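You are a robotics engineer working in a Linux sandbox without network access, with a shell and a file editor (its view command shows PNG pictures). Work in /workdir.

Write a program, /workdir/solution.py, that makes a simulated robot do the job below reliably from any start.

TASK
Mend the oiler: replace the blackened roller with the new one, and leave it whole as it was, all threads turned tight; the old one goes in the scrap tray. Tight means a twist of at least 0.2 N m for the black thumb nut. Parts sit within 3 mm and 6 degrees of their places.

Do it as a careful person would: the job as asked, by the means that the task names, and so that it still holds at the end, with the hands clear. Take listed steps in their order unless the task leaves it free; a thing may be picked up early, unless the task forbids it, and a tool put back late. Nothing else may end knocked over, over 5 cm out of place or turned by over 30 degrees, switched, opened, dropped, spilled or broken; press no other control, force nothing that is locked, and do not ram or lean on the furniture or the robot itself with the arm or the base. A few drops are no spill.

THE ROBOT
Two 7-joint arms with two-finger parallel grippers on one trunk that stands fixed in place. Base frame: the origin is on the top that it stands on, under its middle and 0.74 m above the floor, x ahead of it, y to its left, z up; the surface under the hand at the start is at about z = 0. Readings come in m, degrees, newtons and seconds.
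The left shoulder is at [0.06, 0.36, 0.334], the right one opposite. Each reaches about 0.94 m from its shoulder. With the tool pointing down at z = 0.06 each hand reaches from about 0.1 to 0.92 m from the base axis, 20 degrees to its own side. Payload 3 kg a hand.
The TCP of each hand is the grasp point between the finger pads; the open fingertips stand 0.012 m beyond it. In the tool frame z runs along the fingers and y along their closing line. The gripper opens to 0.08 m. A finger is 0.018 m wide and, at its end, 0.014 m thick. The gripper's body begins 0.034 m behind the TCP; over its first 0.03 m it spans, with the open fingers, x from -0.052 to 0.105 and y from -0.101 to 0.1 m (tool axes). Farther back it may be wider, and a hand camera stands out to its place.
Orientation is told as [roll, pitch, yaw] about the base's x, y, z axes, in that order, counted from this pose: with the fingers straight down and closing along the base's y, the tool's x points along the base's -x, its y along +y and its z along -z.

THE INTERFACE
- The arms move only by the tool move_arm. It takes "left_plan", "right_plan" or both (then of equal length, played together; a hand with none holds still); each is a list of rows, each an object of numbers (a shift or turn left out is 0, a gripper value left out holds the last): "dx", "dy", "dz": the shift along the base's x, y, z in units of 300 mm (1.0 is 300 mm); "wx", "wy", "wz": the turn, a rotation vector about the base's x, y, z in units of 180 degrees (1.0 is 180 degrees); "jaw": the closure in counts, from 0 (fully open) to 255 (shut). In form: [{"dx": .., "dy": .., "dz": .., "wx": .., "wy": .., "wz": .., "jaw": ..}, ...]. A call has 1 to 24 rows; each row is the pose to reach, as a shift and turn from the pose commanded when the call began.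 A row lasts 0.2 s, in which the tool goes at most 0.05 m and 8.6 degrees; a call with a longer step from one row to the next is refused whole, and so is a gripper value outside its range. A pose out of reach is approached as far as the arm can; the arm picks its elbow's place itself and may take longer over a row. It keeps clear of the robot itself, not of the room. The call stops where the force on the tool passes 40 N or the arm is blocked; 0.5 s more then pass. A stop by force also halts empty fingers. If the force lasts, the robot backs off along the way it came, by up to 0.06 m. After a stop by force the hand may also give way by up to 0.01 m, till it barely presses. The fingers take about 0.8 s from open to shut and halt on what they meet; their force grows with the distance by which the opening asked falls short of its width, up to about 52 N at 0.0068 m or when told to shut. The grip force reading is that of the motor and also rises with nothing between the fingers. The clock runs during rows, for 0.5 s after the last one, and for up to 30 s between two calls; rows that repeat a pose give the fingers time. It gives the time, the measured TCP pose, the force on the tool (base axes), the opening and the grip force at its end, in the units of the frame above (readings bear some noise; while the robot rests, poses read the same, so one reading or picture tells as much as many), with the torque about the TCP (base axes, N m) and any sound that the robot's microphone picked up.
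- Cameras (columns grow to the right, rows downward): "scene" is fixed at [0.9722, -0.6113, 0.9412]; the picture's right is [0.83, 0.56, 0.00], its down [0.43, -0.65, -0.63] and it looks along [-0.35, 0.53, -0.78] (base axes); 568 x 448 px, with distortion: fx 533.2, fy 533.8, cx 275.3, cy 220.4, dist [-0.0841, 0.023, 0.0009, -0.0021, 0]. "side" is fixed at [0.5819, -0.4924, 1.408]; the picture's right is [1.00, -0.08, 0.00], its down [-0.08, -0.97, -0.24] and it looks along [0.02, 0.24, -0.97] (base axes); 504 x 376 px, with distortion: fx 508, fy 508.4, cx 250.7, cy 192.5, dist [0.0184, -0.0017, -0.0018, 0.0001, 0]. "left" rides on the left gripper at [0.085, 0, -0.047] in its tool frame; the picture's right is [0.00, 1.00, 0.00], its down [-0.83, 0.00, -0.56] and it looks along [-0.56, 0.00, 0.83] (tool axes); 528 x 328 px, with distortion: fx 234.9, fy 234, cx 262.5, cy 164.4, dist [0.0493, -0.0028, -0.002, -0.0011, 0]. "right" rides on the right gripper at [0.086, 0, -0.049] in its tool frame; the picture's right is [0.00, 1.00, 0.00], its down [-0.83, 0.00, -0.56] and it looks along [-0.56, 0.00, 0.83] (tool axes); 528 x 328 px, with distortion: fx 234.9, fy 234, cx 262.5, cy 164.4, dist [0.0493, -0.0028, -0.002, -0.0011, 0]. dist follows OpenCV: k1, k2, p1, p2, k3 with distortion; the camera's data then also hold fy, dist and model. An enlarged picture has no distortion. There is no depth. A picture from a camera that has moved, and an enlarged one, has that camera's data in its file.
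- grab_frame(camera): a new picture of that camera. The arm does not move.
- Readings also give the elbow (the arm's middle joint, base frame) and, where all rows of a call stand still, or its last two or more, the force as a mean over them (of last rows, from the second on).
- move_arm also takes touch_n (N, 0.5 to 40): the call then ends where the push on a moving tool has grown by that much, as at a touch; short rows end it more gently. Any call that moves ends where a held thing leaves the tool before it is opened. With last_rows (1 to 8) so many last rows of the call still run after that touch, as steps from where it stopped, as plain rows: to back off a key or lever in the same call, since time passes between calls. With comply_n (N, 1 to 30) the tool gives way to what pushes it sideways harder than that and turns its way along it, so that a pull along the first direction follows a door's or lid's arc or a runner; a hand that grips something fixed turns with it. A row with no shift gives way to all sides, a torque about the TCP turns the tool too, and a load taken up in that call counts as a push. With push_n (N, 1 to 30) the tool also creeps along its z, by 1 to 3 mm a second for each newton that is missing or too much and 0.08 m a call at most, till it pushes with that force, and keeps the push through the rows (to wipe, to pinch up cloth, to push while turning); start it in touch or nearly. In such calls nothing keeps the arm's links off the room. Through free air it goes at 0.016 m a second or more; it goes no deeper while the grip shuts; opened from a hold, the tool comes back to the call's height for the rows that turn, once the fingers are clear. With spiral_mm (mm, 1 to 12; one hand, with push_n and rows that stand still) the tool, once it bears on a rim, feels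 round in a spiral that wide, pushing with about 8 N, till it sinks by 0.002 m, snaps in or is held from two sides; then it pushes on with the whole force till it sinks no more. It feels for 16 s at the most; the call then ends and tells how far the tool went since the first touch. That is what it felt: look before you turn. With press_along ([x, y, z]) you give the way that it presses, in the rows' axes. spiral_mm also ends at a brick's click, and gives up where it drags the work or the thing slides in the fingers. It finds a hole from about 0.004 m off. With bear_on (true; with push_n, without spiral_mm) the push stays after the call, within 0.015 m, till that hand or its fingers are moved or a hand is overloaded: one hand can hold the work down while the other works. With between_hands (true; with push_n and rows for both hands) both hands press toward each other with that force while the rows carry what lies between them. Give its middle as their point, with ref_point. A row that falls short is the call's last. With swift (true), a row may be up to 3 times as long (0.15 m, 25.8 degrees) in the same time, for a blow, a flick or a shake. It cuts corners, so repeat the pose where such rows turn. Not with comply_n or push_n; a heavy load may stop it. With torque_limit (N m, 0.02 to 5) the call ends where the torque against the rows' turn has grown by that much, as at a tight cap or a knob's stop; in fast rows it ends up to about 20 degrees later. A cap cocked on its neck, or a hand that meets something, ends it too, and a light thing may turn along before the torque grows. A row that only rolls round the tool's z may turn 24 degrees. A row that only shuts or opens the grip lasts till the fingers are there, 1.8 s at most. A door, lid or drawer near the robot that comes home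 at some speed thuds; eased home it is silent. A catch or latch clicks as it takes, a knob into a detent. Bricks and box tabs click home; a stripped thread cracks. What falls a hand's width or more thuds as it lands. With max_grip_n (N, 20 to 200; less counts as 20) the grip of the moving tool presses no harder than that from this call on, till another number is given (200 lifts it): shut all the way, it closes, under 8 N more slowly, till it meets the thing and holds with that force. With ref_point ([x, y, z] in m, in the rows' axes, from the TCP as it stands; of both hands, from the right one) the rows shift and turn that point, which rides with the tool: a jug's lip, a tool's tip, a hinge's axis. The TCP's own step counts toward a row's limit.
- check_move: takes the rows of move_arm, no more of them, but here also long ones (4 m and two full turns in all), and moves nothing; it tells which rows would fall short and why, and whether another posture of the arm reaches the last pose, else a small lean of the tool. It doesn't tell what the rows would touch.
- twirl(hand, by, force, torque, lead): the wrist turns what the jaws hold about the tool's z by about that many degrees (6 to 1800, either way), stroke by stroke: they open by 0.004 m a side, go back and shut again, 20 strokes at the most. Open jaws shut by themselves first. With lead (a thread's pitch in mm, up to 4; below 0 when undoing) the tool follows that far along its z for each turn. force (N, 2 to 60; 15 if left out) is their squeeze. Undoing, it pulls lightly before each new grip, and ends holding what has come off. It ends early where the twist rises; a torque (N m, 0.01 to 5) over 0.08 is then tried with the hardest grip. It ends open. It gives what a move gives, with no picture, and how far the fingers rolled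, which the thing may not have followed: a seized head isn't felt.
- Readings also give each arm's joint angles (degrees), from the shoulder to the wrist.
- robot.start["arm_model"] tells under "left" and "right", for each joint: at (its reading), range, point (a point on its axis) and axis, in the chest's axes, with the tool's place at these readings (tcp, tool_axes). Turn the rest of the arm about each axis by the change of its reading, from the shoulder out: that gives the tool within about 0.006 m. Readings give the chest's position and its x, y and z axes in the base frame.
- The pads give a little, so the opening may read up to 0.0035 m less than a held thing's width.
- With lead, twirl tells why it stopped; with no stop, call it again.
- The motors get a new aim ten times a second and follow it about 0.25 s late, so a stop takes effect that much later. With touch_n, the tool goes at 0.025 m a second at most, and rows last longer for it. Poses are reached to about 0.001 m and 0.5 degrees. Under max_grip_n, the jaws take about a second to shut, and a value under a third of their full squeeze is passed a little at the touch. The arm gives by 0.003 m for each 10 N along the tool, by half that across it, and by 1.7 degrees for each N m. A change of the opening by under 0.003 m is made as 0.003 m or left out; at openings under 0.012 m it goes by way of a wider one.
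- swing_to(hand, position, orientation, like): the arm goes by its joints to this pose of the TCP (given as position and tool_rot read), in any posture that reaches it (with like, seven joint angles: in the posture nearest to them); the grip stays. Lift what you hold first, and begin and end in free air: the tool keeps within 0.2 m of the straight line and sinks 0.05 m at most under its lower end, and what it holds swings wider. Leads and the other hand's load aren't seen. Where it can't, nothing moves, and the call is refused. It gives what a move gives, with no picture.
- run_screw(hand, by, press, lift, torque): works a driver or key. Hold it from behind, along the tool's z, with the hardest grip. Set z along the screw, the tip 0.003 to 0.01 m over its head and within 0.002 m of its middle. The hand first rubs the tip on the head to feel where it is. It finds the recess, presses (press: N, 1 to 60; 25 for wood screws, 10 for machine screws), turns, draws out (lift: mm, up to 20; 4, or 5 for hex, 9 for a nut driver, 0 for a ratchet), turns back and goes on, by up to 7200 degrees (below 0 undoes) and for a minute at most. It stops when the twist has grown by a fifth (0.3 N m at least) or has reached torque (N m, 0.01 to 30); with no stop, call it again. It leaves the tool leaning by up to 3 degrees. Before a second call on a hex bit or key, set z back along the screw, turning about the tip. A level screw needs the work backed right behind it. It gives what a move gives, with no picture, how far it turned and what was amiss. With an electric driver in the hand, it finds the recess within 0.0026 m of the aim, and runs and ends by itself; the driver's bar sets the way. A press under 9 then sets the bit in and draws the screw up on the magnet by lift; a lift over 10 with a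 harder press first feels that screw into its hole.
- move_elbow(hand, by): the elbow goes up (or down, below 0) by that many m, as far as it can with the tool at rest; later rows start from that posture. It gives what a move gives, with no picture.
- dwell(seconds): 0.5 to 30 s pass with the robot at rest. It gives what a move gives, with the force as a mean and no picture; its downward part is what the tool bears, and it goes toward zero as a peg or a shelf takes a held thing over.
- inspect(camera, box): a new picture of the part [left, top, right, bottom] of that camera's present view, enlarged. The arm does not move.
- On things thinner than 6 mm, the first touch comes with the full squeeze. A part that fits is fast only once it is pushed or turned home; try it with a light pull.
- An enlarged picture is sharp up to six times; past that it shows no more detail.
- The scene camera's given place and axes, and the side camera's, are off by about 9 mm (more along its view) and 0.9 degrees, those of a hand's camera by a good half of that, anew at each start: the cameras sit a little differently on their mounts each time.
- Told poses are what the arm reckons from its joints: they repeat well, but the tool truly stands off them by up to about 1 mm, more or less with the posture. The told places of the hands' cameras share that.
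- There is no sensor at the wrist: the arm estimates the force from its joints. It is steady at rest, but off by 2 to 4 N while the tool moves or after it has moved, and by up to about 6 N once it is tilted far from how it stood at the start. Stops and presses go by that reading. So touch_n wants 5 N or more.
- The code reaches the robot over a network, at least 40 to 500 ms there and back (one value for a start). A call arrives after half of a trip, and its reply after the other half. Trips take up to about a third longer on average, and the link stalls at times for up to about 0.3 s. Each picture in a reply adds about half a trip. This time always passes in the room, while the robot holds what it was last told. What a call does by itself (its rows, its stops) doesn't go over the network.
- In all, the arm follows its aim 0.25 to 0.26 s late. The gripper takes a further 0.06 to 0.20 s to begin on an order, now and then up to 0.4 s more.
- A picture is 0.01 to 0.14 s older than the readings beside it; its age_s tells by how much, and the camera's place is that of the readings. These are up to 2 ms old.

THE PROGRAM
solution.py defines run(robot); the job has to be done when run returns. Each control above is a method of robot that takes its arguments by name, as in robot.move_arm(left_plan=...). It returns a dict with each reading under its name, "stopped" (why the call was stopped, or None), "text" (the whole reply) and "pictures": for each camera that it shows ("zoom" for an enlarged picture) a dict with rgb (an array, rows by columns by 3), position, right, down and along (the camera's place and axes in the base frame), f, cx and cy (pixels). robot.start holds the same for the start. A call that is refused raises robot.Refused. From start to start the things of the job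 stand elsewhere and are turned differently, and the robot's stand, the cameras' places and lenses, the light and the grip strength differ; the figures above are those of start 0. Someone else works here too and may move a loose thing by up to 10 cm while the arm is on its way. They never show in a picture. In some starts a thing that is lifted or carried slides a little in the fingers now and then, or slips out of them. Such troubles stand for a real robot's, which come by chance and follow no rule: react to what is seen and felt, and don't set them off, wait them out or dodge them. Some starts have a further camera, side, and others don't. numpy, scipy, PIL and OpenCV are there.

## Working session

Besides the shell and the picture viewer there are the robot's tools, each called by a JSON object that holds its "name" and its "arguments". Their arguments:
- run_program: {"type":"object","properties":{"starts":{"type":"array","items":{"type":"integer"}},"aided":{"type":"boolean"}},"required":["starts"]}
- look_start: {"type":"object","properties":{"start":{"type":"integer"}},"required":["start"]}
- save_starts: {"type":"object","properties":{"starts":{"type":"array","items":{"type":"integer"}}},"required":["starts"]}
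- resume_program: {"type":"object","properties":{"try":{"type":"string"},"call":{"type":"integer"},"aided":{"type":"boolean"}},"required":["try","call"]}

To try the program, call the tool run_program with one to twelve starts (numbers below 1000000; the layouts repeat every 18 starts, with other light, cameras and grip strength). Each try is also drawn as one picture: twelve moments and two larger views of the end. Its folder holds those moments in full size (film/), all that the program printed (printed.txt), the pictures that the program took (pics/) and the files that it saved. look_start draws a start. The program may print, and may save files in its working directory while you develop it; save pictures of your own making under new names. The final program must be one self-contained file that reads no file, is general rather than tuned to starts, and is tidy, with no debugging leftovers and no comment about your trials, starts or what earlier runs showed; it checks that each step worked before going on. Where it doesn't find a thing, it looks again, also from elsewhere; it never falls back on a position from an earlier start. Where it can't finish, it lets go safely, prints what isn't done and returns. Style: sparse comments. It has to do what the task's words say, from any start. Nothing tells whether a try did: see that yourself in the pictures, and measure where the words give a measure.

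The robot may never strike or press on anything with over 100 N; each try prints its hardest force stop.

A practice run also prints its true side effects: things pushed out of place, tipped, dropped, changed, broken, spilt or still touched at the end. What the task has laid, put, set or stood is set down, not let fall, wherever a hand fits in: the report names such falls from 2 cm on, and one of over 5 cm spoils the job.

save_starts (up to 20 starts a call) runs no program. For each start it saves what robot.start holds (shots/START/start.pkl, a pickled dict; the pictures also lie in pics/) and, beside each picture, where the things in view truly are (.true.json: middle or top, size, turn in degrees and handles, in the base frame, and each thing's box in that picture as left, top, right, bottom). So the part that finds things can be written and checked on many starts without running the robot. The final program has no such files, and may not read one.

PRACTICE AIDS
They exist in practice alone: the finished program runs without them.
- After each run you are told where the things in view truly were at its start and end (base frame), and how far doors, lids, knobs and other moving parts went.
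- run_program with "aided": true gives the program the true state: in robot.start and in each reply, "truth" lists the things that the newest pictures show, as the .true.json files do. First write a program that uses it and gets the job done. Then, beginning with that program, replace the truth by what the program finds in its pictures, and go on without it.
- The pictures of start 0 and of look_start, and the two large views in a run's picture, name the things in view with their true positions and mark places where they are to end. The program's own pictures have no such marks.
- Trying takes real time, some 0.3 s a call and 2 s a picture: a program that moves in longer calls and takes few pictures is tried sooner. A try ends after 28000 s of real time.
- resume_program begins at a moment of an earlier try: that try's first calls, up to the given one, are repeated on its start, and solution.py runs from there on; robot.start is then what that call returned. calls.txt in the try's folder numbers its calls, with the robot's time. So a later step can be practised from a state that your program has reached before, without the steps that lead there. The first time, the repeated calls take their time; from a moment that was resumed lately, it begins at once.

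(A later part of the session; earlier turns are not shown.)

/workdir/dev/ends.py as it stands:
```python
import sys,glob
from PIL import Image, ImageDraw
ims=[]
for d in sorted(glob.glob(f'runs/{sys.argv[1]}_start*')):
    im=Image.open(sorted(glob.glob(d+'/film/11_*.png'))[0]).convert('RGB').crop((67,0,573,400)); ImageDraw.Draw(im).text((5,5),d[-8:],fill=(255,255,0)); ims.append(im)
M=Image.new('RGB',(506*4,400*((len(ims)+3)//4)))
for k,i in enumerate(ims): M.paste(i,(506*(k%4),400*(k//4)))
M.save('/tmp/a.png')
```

{"name": "run_program", "arguments": {"starts": [375,376,377,378,379,380,381,382,383,384,385,386]}}

```text
start 375: the program ran to its end; ended at 722 s after 388 calls; force stops 0; side effects: none; picture: runs/058_start375/film.png
truly, at the start (base frame, m): new roller middle [0.619, -0.24, 0.015], turned -37.0 degrees; yellow upper roller middle [0.6, -0.145, 0.06], turned 0.0 degrees; oiler bridge middle [0.6, -0.145, 0.115], turned 0.0 degrees; black thumb nut middle [0.543, -0.163, 0.107], turned 0.0 degrees; black thumb nut middle [0.657, -0.127, 0.107], turned 0.0 degrees; blackened roller middle [0.6, -0.145, 0.03], turned 0.0 degrees; scrap tray top [0.798, -0.058, 0.004], turned -175.0 degrees; oiler leaflet middle [0.657, 0.238, 0.133], turned 4.0 degrees; grey parts tray middle [0.335, -0.075, 0.008], turned 0.0 degrees
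truly, at the end (base frame, m): new roller middle [0.601, -0.145, 0.03], turned 180.0 degrees; yellow upper roller middle [0.601, -0.145, 0.06], turned 0.0 degrees; oiler bridge middle [0.601, -0.145, 0.115], turned 0.0 degrees; black thumb nut middle [0.543, -0.163, 0.107], turned 162.0 degrees; black thumb nut middle [0.657, -0.127, 0.107], turned 82.0 degrees; blackened roller middle [0.787, -0.058, 0.019], turned 6.0 degrees; scrap tray top [0.798, -0.058, 0.004], turned -175.0 degrees; grey parts tray middle [0.335, -0.075, 0.008], turned 0.0 degrees; scrap tray middle [0.798, -0.058, 0.015], turned -175.0 degrees; wooden roller rest middle [0.84, -0.16, 0.016], turned 0.0 degrees

start 376: the program ran to its end; ended at 689 s after 367 calls; force stops 0; side effects: none; picture: runs/058_start376/film.png
truly, at the start (base frame, m): new roller middle [0.606, -0.243, 0.015], turned -17.0 degrees; yellow upper roller middle [0.5, -0.145, 0.06], turned 0.0 degrees; oiler bridge middle [0.5, -0.145, 0.115], turned 0.0 degrees; black thumb nut middle [0.443, -0.163, 0.107], turned 0.0 degrees; black thumb nut middle [0.557, -0.127, 0.107], turned 0.0 degrees; blackened roller middle [0.5, -0.145, 0.03], turned 0.0 degrees; scrap tray top [0.765, -0.03, 0.004], turned 0.0 degrees; oiler leaflet middle [0.517, 0.198, 0.133], turned -8.0 degrees; scrap tray middle [0.765, -0.03, 0.015], turned 0.0 degrees; wooden roller rest middle [0.74, -0.16, 0.016], turned 0.0 degrees
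truly, at the end (base frame, m): new roller middle [0.5, -0.145, 0.03], turned 180.0 degrees; yellow upper roller middle [0.5, -0.145, 0.06], turned 0.0 degrees; oiler bridge middle [0.5, -0.145, 0.115], turned 0.0 degrees; black thumb nut middle [0.443, -0.163, 0.107], turned 10.0 degrees; black thumb nut middle [0.557, -0.127, 0.107], turned -8.0 degrees; blackened roller middle [0.764, -0.028, 0.019], turned 0.0 degrees; scrap tray top [0.765, -0.03, 0.004], turned 0.0 degrees; grey parts tray middle [0.235, -0.075, 0.008], turned 0.0 degrees; wooden roller rest middle [0.74, -0.16, 0.016], turned 0.0 degrees; oiler leaflet middle [0.517, 0.198, 0.133], turned -8.0 degrees

start 377: the program ran to its end; ended at 891 s after 391 calls; force stops 0; side effects: none; picture: runs/058_start377/film.png
truly, at the start (base frame, m): new roller middle [0.774, -0.366, 0.015], turned -148.0 degrees; yellow upper roller middle [0.5, -0.145, 0.06], turned 0.0 degrees; oiler bridge middle [0.5, -0.145, 0.115], turned 0.0 degrees; black thumb nut middle [0.443, -0.163, 0.107], turned 0.0 degrees; black thumb nut middle [0.557, -0.127, 0.107], turned 0.0 degrees; blackened roller middle [0.5, -0.145, 0.03], turned 0.0 degrees; scrap tray top [0.765, -0.03, 0.004], turned 0.0 degrees; oiler leaflet middle [0.487, 0.228, 0.133], turned -17.0 degrees; scrap tray middle [0.765, -0.03, 0.015], turned 0.0 degrees
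truly, at the end (base frame, m): new roller middle [0.5, -0.145, 0.03], turned -180.0 degrees; yellow upper roller middle [0.5, -0.145, 0.06], turned 0.0 degrees; oiler bridge middle [0.501, -0.145, 0.115], turned -1.0 degrees; black thumb nut middle [0.443, -0.163, 0.107], turned -49.0 degrees; black thumb nut middle [0.557, -0.127, 0.107], turned -105.0 degrees; blackened roller middle [0.754, -0.028, 0.019], turned 0.0 degrees; scrap tray top [0.765, -0.03, 0.004], turned 0.0 degrees; grey parts tray middle [0.235, -0.075, 0.008], turned 0.0 degrees; wooden roller rest middle [0.722, -0.216, 0.016], turned -3.0 degrees; oiler leaflet middle [0.487, 0.228, 0.133], turned -17.0 degrees

start 378: the program ran to its end; ended at 867 s after 405 calls; force stops 0; side effects: none; picture: runs/058_start378/film.png
truly, at the start (base frame, m): new roller middle [0.684, -0.265, 0.015], turned -55.0 degrees; yellow upper roller middle [0.6, -0.145, 0.06], turned 0.0 degrees; oiler bridge middle [0.6, -0.145, 0.115], turned 0.0 degrees; black thumb nut middle [0.543, -0.163, 0.107], turned 0.0 degrees; black thumb nut middle [0.657, -0.127, 0.107], turned 0.0 degrees; blackened roller middle [0.6, -0.145, 0.03], turned 0.0 degrees; scrap tray top [0.865, -0.03, 0.004], turned 0.0 degrees; oiler leaflet middle [0.597, 0.222, 0.133], turned -11.0 degrees
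truly, at the end (base frame, m): new roller middle [0.6, -0.145, 0.03], turned 180.0 degrees; yellow upper roller middle [0.6, -0.145, 0.06], turned 0.0 degrees; oiler bridge middle [0.6, -0.145, 0.115], turned 0.0 degrees; black thumb nut middle [0.543, -0.163, 0.107], turned 38.0 degrees; black thumb nut middle [0.657, -0.127, 0.107], turned -10.0 degrees; blackened roller middle [0.854, -0.028, 0.019], turned 1.0 degrees; scrap tray top [0.865, -0.03, 0.004], turned 0.0 degrees; grey parts tray middle [0.335, -0.075, 0.008], turned 0.0 degrees; wooden roller rest middle [0.782, -0.231, 0.016], turned -16.0 degrees; oiler leaflet middle [0.597, 0.222, 0.133], turned -11.0 degrees

start 379: the program ran to its end; ended at 746 s after 366 calls; force stops 0; side effects: none; picture: runs/058_start379/film.png
truly, at the start (base frame, m): new roller middle [0.371, 0.229, 0.015], turned -165.0 degrees; yellow upper roller middle [0.6, 0.145, 0.06], turned 180.0 degrees; oiler bridge middle [0.6, 0.145, 0.115], turned 180.0 degrees; black thumb nut middle [0.657, 0.163, 0.107], turned 180.0 degrees; black thumb nut middle [0.543, 0.127, 0.107], turned 180.0 degrees; blackened roller middle [0.6, 0.145, 0.03], turned 180.0 degrees; scrap tray top [0.335, 0.03, 0.004], turned 180.0 degrees; oiler leaflet middle [0.517, -0.231, 0.133], turned 174.0 degrees; scrap tray middle [0.335, 0.03, 0.015], turned 180.0 degrees
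truly, at the end (base frame, m): new roller middle [0.601, 0.145, 0.03], turned -180.0 degrees; yellow upper roller middle [0.6, 0.145, 0.06], turned 180.0 degrees; oiler bridge middle [0.6, 0.145, 0.115], turned 180.0 degrees; black thumb nut middle [0.657, 0.163, 0.107], turned 100.0 degrees; black thumb nut middle [0.543, 0.127, 0.107], turned -123.0 degrees; blackened roller middle [0.326, 0.027, 0.019], turned 0.0 degrees; scrap tray top [0.335, 0.03, 0.004], turned 180.0 degrees; wooden roller rest middle [0.36, 0.16, 0.016], turned 180.0 degrees; scrap tray middle [0.335, 0.03, 0.015], turned 180.0 degrees; oiler leaflet middle [0.517, -0.231, 0.133], turned 174.0 degrees; grey parts tray middle [0.865, 0.075, 0.008], turned 180.0 degrees

start 380: the program ran to its end; ended at 731 s after 367 calls; force stops 0; side effects: none; picture: runs/058_start380/film.png
truly, at the start (base frame, m): new roller middle [0.607, -0.323, 0.015], turned 15.0 degrees; yellow upper roller middle [0.5, -0.145, 0.06], turned 0.0 degrees; red wick bar middle [0.5, -0.145, 0.082], turned 0.0 degrees; oiler bridge middle [0.5, -0.145, 0.115], turned 0.0 degrees; black thumb nut middle [0.443, -0.163, 0.107], turned 0.0 degrees; black thumb nut middle [0.557, -0.127, 0.107], turned 0.0 degrees; blackened roller middle [0.5, -0.145, 0.03], turned 0.0 degrees; scrap tray top [0.765, -0.03, 0.004], turned 0.0 degrees; oiler leaflet middle [0.595, 0.244, 0.133], turned 13.0 degrees; scrap tray middle [0.765, -0.03, 0.015], turned 0.0 degrees; wooden roller rest middle [0.696, -0.276, 0.016], turned -4.0 degrees; grey parts tray middle [0.235, -0.075, 0.008], turned 0.0 degrees
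truly, at the end (base frame, m): new roller middle [0.5, -0.145, 0.03], turned 0.0 degrees; yellow upper roller middle [0.5, -0.145, 0.06], turned 0.0 degrees; red wick bar middle [0.501, -0.145, 0.082], turned 0.0 degrees; oiler bridge middle [0.501, -0.145, 0.115], turned 0.0 degrees; black thumb nut middle [0.443, -0.163, 0.107], turned -47.0 degrees; black thumb nut middle [0.557, -0.127, 0.107], turned 18.0 degrees; blackened roller middle [0.765, -0.028, 0.019], turned 0.0 degrees; scrap tray top [0.765, -0.03, 0.004], turned 0.0 degrees; grey parts tray middle [0.235, -0.075, 0.008], turned 0.0 degrees; wooden roller rest middle [0.696, -0.276, 0.016], turned -4.0 degrees

start 381: the program ran to its end; ended at 1228 s after 559 calls; force stops 0; side effects: none; picture: runs/058_start381/film.png
truly, at the start (base frame, m): new roller middle [0.351, 0.293, 0.015], turned 75.0 degrees; yellow upper roller middle [0.6, 0.145, 0.06], turned 180.0 degrees; oiler bridge middle [0.6, 0.145, 0.115], turned 180.0 degrees; black thumb nut middle [0.657, 0.163, 0.107], turned 180.0 degrees; black thumb nut middle [0.543, 0.127, 0.107], turned 180.0 degrees; blackened roller middle [0.6, 0.145, 0.03], turned 180.0 degrees; scrap tray top [0.419, 0.05, 0.004], turned -179.0 degrees; oiler leaflet middle [0.608, -0.197, 0.133], turned 170.0 degrees; wooden roller rest middle [0.447, 0.318, 0.016], turned -150.0 degrees; scrap tray middle [0.419, 0.05, 0.015], turned -179.0 degrees
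truly, at the end (base frame, m): new roller middle [0.601, 0.144, 0.03], turned 0.0 degrees; yellow upper roller middle [0.6, 0.145, 0.06], turned 180.0 degrees; oiler bridge middle [0.601, 0.144, 0.115], turned -180.0 degrees; black thumb nut middle [0.657, 0.163, 0.107], turned 44.0 degrees; black thumb nut middle [0.543, 0.127, 0.107], turned -129.0 degrees; blackened roller middle [0.421, 0.048, 0.019], turned -178.0 degrees; scrap tray top [0.419, 0.05, 0.004], turned -179.0 degrees; scrap tray middle [0.419, 0.05, 0.015], turned -179.0 degrees; wooden roller rest middle [0.447, 0.318, 0.016], turned -150.0 degrees; oiler leaflet middle [0.608, -0.197, 0.133], turned 170.0 degrees; grey parts tray middle [0.865, 0.075, 0.008], turned 180.0 degrees
Trying again: the part slipped out of the fingers
Trying again: the part slipped out of the fingers
Trying again: the part slipped out of the fingers
Trying again: the part slipped out of the fingers

start 382: the program ran to its end; ended at 713 s after 392 calls; force stops 0; side effects: none; picture: runs/058_start382/film.png
truly, at the start (base frame, m): new roller middle [0.56, -0.07, 0.015], turned -165.0 degrees; yellow upper roller middle [0.6, -0.145, 0.06], turned 0.0 degrees; red wick bar middle [0.6, -0.145, 0.082], turned 0.0 degrees; oiler bridge middle [0.6, -0.145, 0.115], turned 0.0 degrees; black thumb nut middle [0.543, -0.163, 0.107], turned 0.0 degrees; black thumb nut middle [0.657, -0.127, 0.107], turned 0.0 degrees; blackened roller middle [0.6, -0.145, 0.03], turned 0.0 degrees; scrap tray top [0.865, -0.03, 0.004], turned 0.0 degrees; oiler leaflet middle [0.475, 0.226, 0.133], turned -10.0 degrees
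truly, at the end (base frame, m): new roller middle [0.6, -0.145, 0.03], turned -180.0 degrees; yellow upper roller middle [0.601, -0.145, 0.06], turned 0.0 degrees; red wick bar middle [0.6, -0.145, 0.082], turned 0.0 degrees; oiler bridge middle [0.6, -0.145, 0.115], turned 0.0 degrees; black thumb nut middle [0.543, -0.163, 0.107], turned 12.0 degrees; black thumb nut middle [0.657, -0.127, 0.107], turned 79.0 degrees; blackened roller middle [0.853, -0.029, 0.019], turned 0.0 degrees; scrap tray top [0.865, -0.03, 0.004], turned 0.0 degrees; grey parts tray middle [0.335, -0.075, 0.008], turned 0.0 degrees; wooden roller rest middle [0.84, -0.16, 0.016], turned 0.0 degrees; oiler leaflet middle [0.475, 0.226, 0.133], turned -10.0 degrees

start 383: the program ran to its end; ended at 1046 s after 446 calls; force stops 0; side effects: none; picture: runs/058_start383/film.png
truly, at the start (base frame, m): new roller middle [0.641, -0.248, 0.015], turned 148.0 degrees; yellow upper roller middle [0.5, -0.145, 0.06], turned 0.0 degrees; oiler bridge middle [0.5, -0.145, 0.115], turned 0.0 degrees; black thumb nut middle [0.443, -0.163, 0.107], turned 0.0 degrees; black thumb nut middle [0.557, -0.127, 0.107], turned 0.0 degrees; blackened roller middle [0.5, -0.145, 0.03], turned 0.0 degrees; scrap tray top [0.765, -0.03, 0.004], turned 0.0 degrees; oiler leaflet middle [0.395, 0.24, 0.133], turned 9.0 degrees; scrap tray middle [0.765, -0.03, 0.015], turned 0.0 degrees; wooden roller rest middle [0.74, -0.16, 0.016], turned 0.0 degrees; grey parts tray middle [0.235, -0.075, 0.008], turned 0.0 degrees
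truly, at the end (base frame, m): new roller middle [0.501, -0.145, 0.03], turned 0.0 degrees; yellow upper roller middle [0.5, -0.145, 0.06], turned 0.0 degrees; oiler bridge middle [0.501, -0.145, 0.115], turned 0.0 degrees; black thumb nut middle [0.443, -0.163, 0.107], turned -44.0 degrees; black thumb nut middle [0.557, -0.127, 0.107], turned 68.0 degrees; blackened roller middle [0.765, -0.032, 0.019], turned 180.0 degrees; scrap tray top [0.765, -0.03, 0.004], turned 0.0 degrees; grey parts tray middle [0.235, -0.075, 0.008], turned 0.0 degrees; wooden roller rest middle [0.74, -0.16, 0.016], turned 0.0 degrees
Trying again: the part slipped out of the fingers
Trying again: the part slipped out of the fingers
Trying again: the part slipped out of the fingers
Trying again: the part slipped out of the fingers

start 384: the program ran to its end; ended at 887 s after 468 calls; force stops 0; side effects: none; picture: runs/058_start384/film.png
truly, at the start (base frame, m): new roller middle [0.582, -0.203, 0.015], turned 5.0 degrees; yellow upper roller middle [0.5, -0.145, 0.06], turned 0.0 degrees; oiler bridge middle [0.5, -0.145, 0.115], turned 0.0 degrees; black thumb nut middle [0.443, -0.163, 0.107], turned 0.0 degrees; black thumb nut middle [0.557, -0.127, 0.107], turned 0.0 degrees; blackened roller middle [0.5, -0.145, 0.03], turned 0.0 degrees; scrap tray top [0.765, -0.03, 0.004], turned 0.0 degrees; oiler leaflet middle [0.505, 0.209, 0.133], turned -4.0 degrees; scrap tray middle [0.765, -0.03, 0.015], turned 0.0 degrees; wooden roller rest middle [0.74, -0.16, 0.016], turned 0.0 degrees
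truly, at the end (base frame, m): new roller middle [0.501, -0.145, 0.03], turned 0.0 degrees; yellow upper roller middle [0.5, -0.145, 0.06], turned 0.0 degrees; oiler bridge middle [0.5, -0.145, 0.115], turned 0.0 degrees; black thumb nut middle [0.443, -0.163, 0.107], turned 135.0 degrees; black thumb nut middle [0.557, -0.127, 0.107], turned 157.0 degrees; blackened roller middle [0.763, -0.027, 0.019], turned 1.0 degrees; scrap tray top [0.765, -0.03, 0.004], turned 0.0 degrees; grey parts tray middle [0.235, -0.075, 0.008], turned 0.0 degrees; wooden roller rest middle [0.74, -0.16, 0.016], turned 0.0 degrees; oiler leaflet middle [0.505, 0.209, 0.133], turned -4.0 degrees
Trying again: the yellow roller is no longer seen in its place
Trying again: the yellow roller first had to be pushed into the open
Trying again: the part slipped out of the fingers

start 385: the program ran to its end; ended at 958 s after 453 calls; force stops 1, the hardest at 40 N; side effects: none; picture: runs/058_start385/film.png
truly, at the start (base frame, m): new roller middle [0.677, -0.231, 0.015], turned -145.0 degrees; yellow upper roller middle [0.6, -0.145, 0.06], turned 0.0 degrees; red wick bar middle [0.6, -0.145, 0.082], turned 0.0 degrees; oiler bridge middle [0.6, -0.145, 0.115], turned 0.0 degrees; black thumb nut middle [0.543, -0.163, 0.107], turned 0.0 degrees; black thumb nut middle [0.657, -0.127, 0.107], turned 0.0 degrees; blackened roller middle [0.6, -0.145, 0.03], turned 0.0 degrees; scrap tray top [0.865, -0.03, 0.004], turned 0.0 degrees; oiler leaflet middle [0.662, 0.199, 0.133], turned 10.0 degrees
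truly, at the end (base frame, m): new roller middle [0.6, -0.145, 0.03], turned 180.0 degrees; yellow upper roller middle [0.6, -0.145, 0.06], turned 0.0 degrees; red wick bar middle [0.6, -0.145, 0.082], turned 0.0 degrees; oiler bridge middle [0.599, -0.144, 0.115], turned 0.0 degrees; black thumb nut middle [0.543, -0.163, 0.107], turned 71.0 degrees; black thumb nut middle [0.657, -0.127, 0.107], turned 81.0 degrees; blackened roller middle [0.856, -0.028, 0.019], turned 1.0 degrees; scrap tray top [0.865, -0.03, 0.004], turned 0.0 degrees; grey parts tray middle [0.335, -0.075, 0.008], turned 0.0 degrees; wooden roller rest middle [0.84, -0.16, 0.016], turned 0.0 degrees; oiler leaflet middle [0.662, 0.199, 0.133], turned 10.0 degrees
Trying again: nothing bears the yellow roller there

start 386: the program ran to its end; ended at 818 s after 433 calls; force stops 0; side effects: none; picture: runs/058_start386/film.png
truly, at the start (base frame, m): new roller middle [0.581, -0.211, 0.015], turned -11.0 degrees; yellow upper roller middle [0.55, -0.145, 0.06], turned 0.0 degrees; oiler bridge middle [0.55, -0.145, 0.115], turned 0.0 degrees; black thumb nut middle [0.493, -0.163, 0.107], turned 0.0 degrees; black thumb nut middle [0.607, -0.127, 0.107], turned 0.0 degrees; blackened roller middle [0.55, -0.145, 0.03], turned 0.0 degrees; scrap tray top [0.815, -0.03, 0.004], turned 0.0 degrees; oiler leaflet middle [0.465, 0.169, 0.133], turned 0.0 degrees
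truly, at the end (base frame, m): new roller middle [0.551, -0.145, 0.03], turned 180.0 degrees; yellow upper roller middle [0.549, -0.145, 0.06], turned 0.0 degrees; oiler bridge middle [0.55, -0.145, 0.115], turned 0.0 degrees; black thumb nut middle [0.493, -0.163, 0.107], turned 40.0 degrees; black thumb nut middle [0.607, -0.127, 0.107], turned 48.0 degrees; blackened roller middle [0.804, -0.027, 0.019], turned -180.0 degrees; scrap tray top [0.815, -0.03, 0.004], turned 0.0 degrees; grey parts tray middle [0.285, -0.075, 0.008], turned 0.0 degrees; oiler leaflet middle [0.465, 0.169, 0.133], turned 0.0 degrees; wooden roller rest middle [0.79, -0.16, 0.016], turned 0.0 degrees
Trying again: the part slipped out of the fingers
```

```bash
cd /workdir; cmp solution.py final_v6.py && echo same; python3 dev/ends.py 058; ls runs | tail -3; ls runs/058
```

```text
same
058_start384
058_start385
058_start386ls: cannot access 'runs/058': No such file or directory
```

View /tmp/a.png

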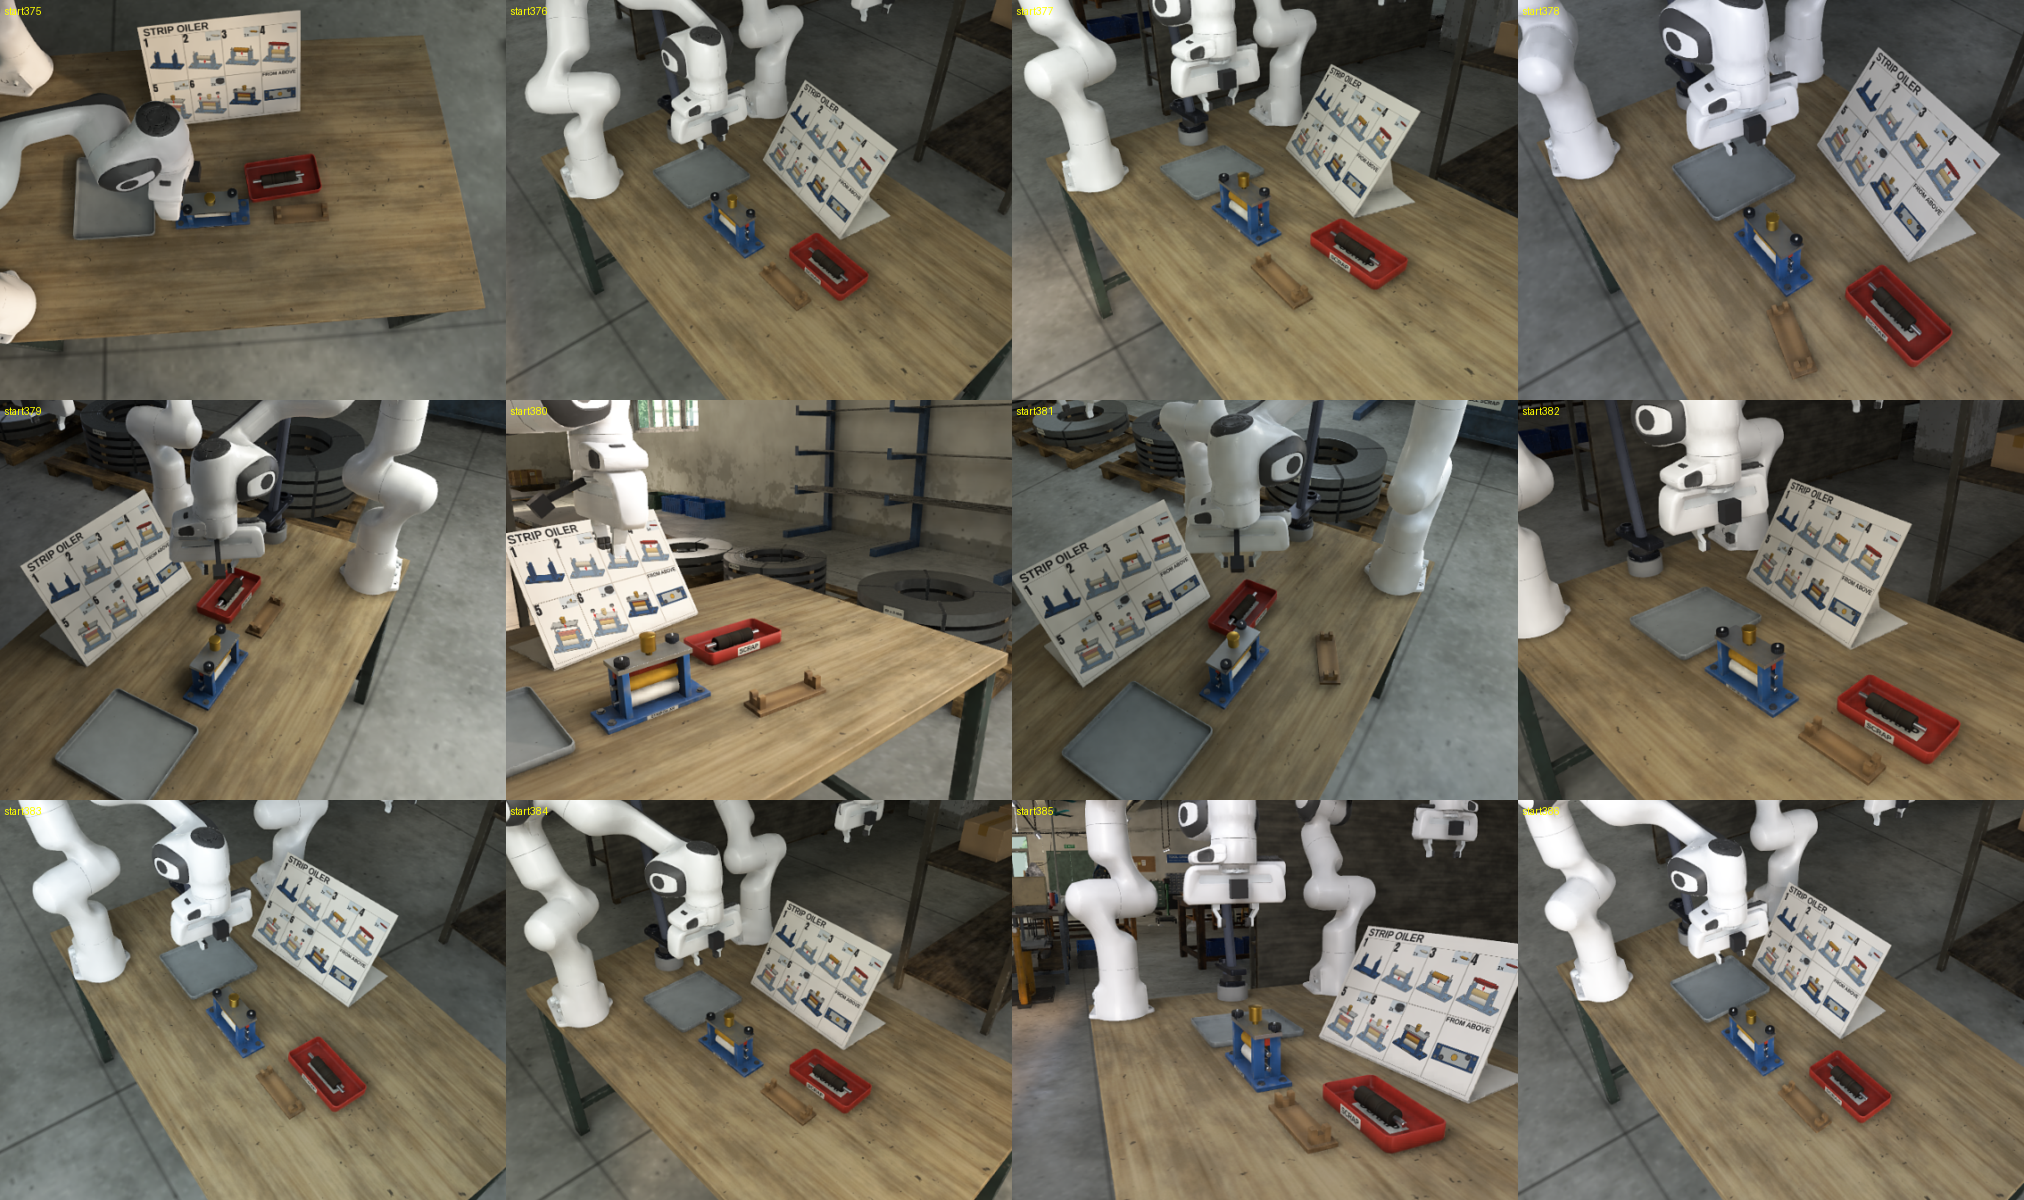

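```bash
cd /workdir; ls runs/058_start385; cat runs/058_start385/printed.txt | tail -40; cat dev/ends.py; ls dev
```

```text
calls.txt
film
film.png
pics
printed.txt
solution.py
Trying again: nothing bears the yellow roller there
import sys,glob
from PIL import Image, ImageDraw
ims=[]
for d in sorted(glob.glob(f'runs/{sys.argv[1]}_start*')):
    im=Image.open(sorted(glob.glob(d+'/film/11_*.png'))[0]).convert('RGB').crop((67,0,573,400)); ImageDraw.Draw(im).text((5,5),d[-8:],fill=(255,255,0)); ims.append(im)
M=Image.new('RGB',(506*4,400*((len(ims)+3)//4)))
for k,i in enumerate(ims): M.paste(i,(506*(k%4),400*(k//4)))
M.save('/tmp/a.png')
audit.py
cal.pkl
cases.py
collect_body.py
data.py
drops.py
ed.py
ends.py
fk.py
flip.py
hook.py
inject.py
inject2.py
inject3.py
inject4.py
lib0.py
mont.py
mp.py
r308.py
r334.py
r371.py
r80.py
rs.py
show.py
st.py
sum.sh
t_all.py
t_bend.py
t_cal.py
t_col.py
t_cov.py
t_dims.py
t_dims2.py
t_ex.py
t_find.py
t_held.py
t_lay.py
t_loc.py
t_loop.py
t_map.py
t_map2.py
t_park.py
t_roll.py
t_sh.py
t_sh2.py
t_six.py
t_soot.py
t_tight.py
t_twist.py
t_wood.py
t_wood2.py
t_wrist.py
t_x.py
v.py
vis.py
x_drops.py
```

```bash
cd /workdir; grep -n -i -E "stop|force|block" runs/058_start385/calls.txt | cut -c1-260 | head -40; echo; wc -l runs/058_start385/calls.txt; head -5 runs/058_start385/calls.txt | cut -c1-300; ls runs/058_start385/pics | grep png | tr '\n' ' '
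```

```text
453 runs/058_start385/calls.txt
1 1.7 s move_arm
2 5.7 s move_arm
3 6.8 s move_arm
4 9.1 s move_arm
5 9.3 s grab_frame
000_left.png 000_right.png 000_scene.png 000_side.png 006_right.png 009_right.png 011_right.png 014_right.png 016_right.png 019_right.png 021_right.png 024_right.png 026_right.png 066_right.png 105_right.png 121_right.png 140_right.png 160_right.png 170_right.png 191_right.png 200_right.png 204_right.png 213_right.png 220_right.png 225_right.png 232_right.png 234_right.png 241_right.png 244_right.png 248_right.png 256_right.png 263_right.png 267_right.png 278_right.png 286_right.png 288_right.png 292_right.png 303_right.png 309_right.png 311_right.png 315_right.png 324_right.png 330_right.png 333_right.png 337_right.png 348_right.png 355_right.png 357_right.png 361_right.png 370_right.png 375_right.png 377_right.png 428_right.png 431_right.png 435_right.png 446_right.png 452_right.png 454_right.png 503_right.png 
```

```bash
cd /workdir; grep -n "nothing bears" -B42 -A22 solution.py | cut -c1-160
```

```text
1326-                arm.play([arm.row((0, 0, 0.003))] * 2)
1327-                if arm.height > before + 0.0015:
1328-                    return self.lift(nut, frame((0, 0, -nut.grasp)))
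1329-                arm.play([arm.row((0, 0, -0.003))])
1330-            arm.spin(LOOSE, -270)
1331-        raise Failure(f'the {nut.name} does not come off')
1332-
1333-    def reach_round(self, hand):
1334-        """Brings the open fingers down round a nut on its stud."""
1335-        self.travel(hand)
1336-        self.arm.grip(LOOSE + 0.002)
1337-        self.arm.settle(lifted(hand, 0.03))
1338-        if not self.arm.lower(hand[2, 3]):
1339-            raise Mishap('the hand met something on its way to the stud')
1340-
1341-    def lift(self, part, hold):
1342-        self.held, self.hold, self.tipped, part.pose = part, hold, False, None
1343-        self.arm.load = self.arm.opening
1344-        self.arm.rise()
1345-
1346-    def pick(self, part, for_good):
1347-        if part in self.nuts and part.seated:
1348-            self.unscrew(part)
1349-        elif self.held is not part:
1350-            self.take(part, for_good)
1351-
1352-    def let_go(self):
1353-        arm, part = self.arm, self.held
1354-        part.pose, self.held, arm.load = arm.pose @ self.hold, None, None
1355-        arm.grip(part.width + 0.009)
1356-        arm.rise()
1357-
1358-    def set_down(self, hand):
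1359-        arm, over = self.arm, lifted(hand, 0.045)
1360-        self.travel(hand)
1361-        with self.trying(hand):
1362-            arm.go(over)
1363-            arm.raise_elbow()
1364-            if arm.near(over, 0.008):
1365-                arm.lower(hand[2, 3], 0.002)
1366-            if arm.height < hand[2, 3] - 0.001 and not arm.feel_down():
1367-                self.table.block(hand[:2, 3])
1368:                raise Mishap(f'nothing bears the {self.held.name} there')
1369-            if not arm.near(hand, 0.011):
1370-                raise Mishap(f'the {self.held.name} could not be set down there')
1371-        self.let_go()
1372-
1373-    def park(self, part):
1374-        hand = self.free_spot(part)
1375-        self.travel(hand)
1376-        self.check_hold()
1377-        self.set_down(flattened(hand) @ laying(part, self.hold)[0])
1378-        if tilt_of(part.pose) < 4:
1379-            part.pose = flattened(part.pose)
1380-        else:
1381-            part.lost = True
1382-
1383-    def scrap(self, part):
1384-        arm, tray = self.arm, self.tray
1385-        stands = [arm.twisted((*tray.pose[:2, 3], 0.22), twist) @ frame((-0.02, aside))
1386-                  for twist in range(-135, 136, 15) for aside in (-0.15, 0.15)]
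1387-        tops = self.obstacles(tray.pose[:2, 3], 0.4)
1388-        self.travel(max(stands, key=lambda stand: min(self.margin(stand, part.opening, tops), 0.04)
1389-                        - 0.1 * norm(stand[:2, 3] - self.oiler[:2, 3])), 0.22)
1390-        if not self.recognise(tray, [self.look()], tray.pose[:2, 3], 0.25):
```

```bash
cd /workdir; cmp solution.py final_v6.py && echo same; sed -n 150,260p runs/058_start385/calls.txt | tr '\n' ';' | cut -c1-3000; echo; grep -n "def feel_down" -A22 solution.py; grep -n "def lower" -A26 solution.py
```

```text
same
150 367.5 s move_arm;151 369.2 s move_arm;152 371.6 s move_arm;153 376.6 s move_arm;154 380.2 s move_arm;155 382.5 s move_arm;156 382.8 s grab_frame;157 384.3 s move_arm;158 385.9 s move_arm;159 389.6 s move_arm;160 391.0 s move_arm;161 393.7 s move_arm;162 399.4 s move_arm;163 401.2 s move_arm;164 401.5 s grab_frame;165 404.1 s move_arm;166 405.6 s move_arm;167 407.2 s move_arm;168 407.4 s grab_frame;169 409.1 s move_arm;170 412.7 s move_arm;171 414.1 s move_arm;172 416.8 s move_arm;173 423.9 s move_arm;174 426.6 s move_arm;175 428.5 s move_elbow;176 428.8 s grab_frame;177 430.3 s move_arm;178 431.9 s move_arm;179 435.6 s move_arm;180 437.2 s move_arm;181 439.9 s move_arm;182 442.1 s move_arm;183 442.4 s grab_frame;184 444.6 s move_arm;185 446.2 s move_arm;186 448.1 s move_arm;187 448.3 s grab_frame;188 449.9 s move_arm;189 453.2 s move_arm;190 454.6 s move_arm;191 457.2 s move_arm;192 458.9 s move_arm;193 463.1 s move_arm;194 463.4 s grab_frame;195 466.8 s move_arm;196 467.2 s grab_frame;197 468.6 s move_arm;198 470.3 s move_arm;199 473.9 s move_arm;200 475.1 s move_arm;201 477.9 s move_arm;202 478.2 s grab_frame;203 484.0 s move_arm;204 485.4 s move_arm;205 485.7 s grab_frame;206 488.2 s move_arm;207 489.7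 s move_arm;208 491.3 s move_arm;209 491.7 s grab_frame;210 493.2 s move_arm;211 494.4 s move_arm;212 498.5 s move_arm;213 500.2 s move_arm;214 502.8 s move_arm;215 507.7 s move_arm;216 508.0 s grab_frame;217 509.5 s move_arm;218 511.2 s move_arm;219 514.7 s move_arm;220 515.9 s move_arm;221 518.5 s move_arm;222 520.0 s move_arm;223 520.3 s grab_frame;224 522.2 s move_arm;225 523.8 s move_arm;226 525.9 s move_arm;227 526.2 s grab_frame;228 527.7 s move_arm;229 529.0 s move_arm;230 530.2 s move_arm;231 533.4 s move_arm;232 535.4 s move_arm;233 538.5 s move_arm;234 542.9 s move_arm;235 545.0 s move_elbow;236 546.4 s move_arm;237 546.7 s grab_frame;238 548.2 s move_arm;239 549.5 s move_arm;240 550.7 s move_arm;241 556.0 s move_arm;242 557.1 s move_arm;243 559.6 s move_arm;244 559.9 s grab_frame;245 562.9 s move_arm;246 563.2 s grab_frame;247 565.1 s move_arm;248 566.7 s move_arm;249 568.7 s move_arm;250 568.9 s grab_frame;251 570.5 s move_arm;252 571.7 s move_arm;253 572.9 s move_arm;254 576.2 s move_arm;255 577.9 s move_arm;256 580.5 s move_arm;257 585.5 s move_arm;258 587.0 s move_arm;259 588.4 s move_arm;260 588.7 s grab_frame;

752:    def feel_down(self):
753-        """Creeps on downward; tells whether the hand met something."""
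754-        before = self.height
755-        self.play([self.row((0, 0, -depth)) for depth in np.linspace(0.001, 0.012, 12)], touch_n=7)
756-        return self.height > before - 0.009
757-
758-    def feel_in(self):
759-        """Feels for the hole with what bears on its rim."""
760-        self.play([self.row()] * 3, push_n=8, spiral_mm=3)
761-
762-    def grip(self, opening):
763-        self.play([self.jaw(opening)])
764-
765-    def spin(self, opening, angle, rise=0.0, step=23.0):
766-        """Sets the fingers, then rolls the hand."""
767-        count = int(abs(angle) / step) + 1
768-        rows = [self.row((0, 0, rise * k / count), (0, 0, angle * k / count)) for k in range(1, count + 1)]
769-        self.play([self.jaw(opening)] + rows)
770-
771-    def resistance(self, opening):
772-        """The torques that the hand meets in short clockwise turns, lowest first."""
773-        self.grip(opening)
774-        torques = []
740:    def lower(self, height, beyond=0.0, up=(0, 0, 1)):
741-        """Goes down along a line, slowly at last; tells whether the hand got to that height before it met something."""
742-        way = -np.divide(up, up[2])
743-        for _ in range(4):
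744-            before = self.height
745-            drop = before - height + beyond
746-            depths = np.r_[np.arange(0.005, drop - 0.006, 0.005), drop - np.array([0.006, 0.004, 0.002, 0.001, 0, 0])]
747-            self.play([self.row(way * depth) for depth in depths[depths > 0][:24]] or [self.row()], touch_n=7)
748-            if self.height < height + 0.004 - beyond or self.height > before - 0.002 or self.force > 9:
749-                break
750-        return self.height < height + 0.004
751-
752-    def feel_down(self):
753-        """Creeps on downward; tells whether the hand met something."""
754-        before = self.height
755-        self.play([self.row((0, 0, -depth)) for depth in np.linspace(0.001, 0.012, 12)], touch_n=7)
756-        return self.height > before - 0.009
757-
758-    def feel_in(self):
759-        """Feels for the hole with what bears on its rim."""
760-        self.play([self.row()] * 3, push_n=8, spiral_mm=3)
761-
762-    def grip(self, opening):
763-        self.play([self.jaw(opening)])
764-
765-    def spin(self, opening, angle, rise=0.0, step=23.0):
766-        """Sets the fingers, then rolls the hand."""
```

```bash
cd /workdir; python3 - <<'E'
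from PIL import Image, ImageDraw
names=['170','191','200','204','213','220','225','232','234']
M=Image.new('RGB',(528*3,328*3))
for k,n in enumerate(names):
    im=Image.open(f'runs/058_start385/pics/{n}_right.png').convert('RGB'); ImageDraw.Draw(im).text((5,5),n,fill=(255,255,0)); M.paste(im,(528*(k%3),328*(k//3)))
M.save('/tmp/b.png')
E
```

```text
(no output)
```

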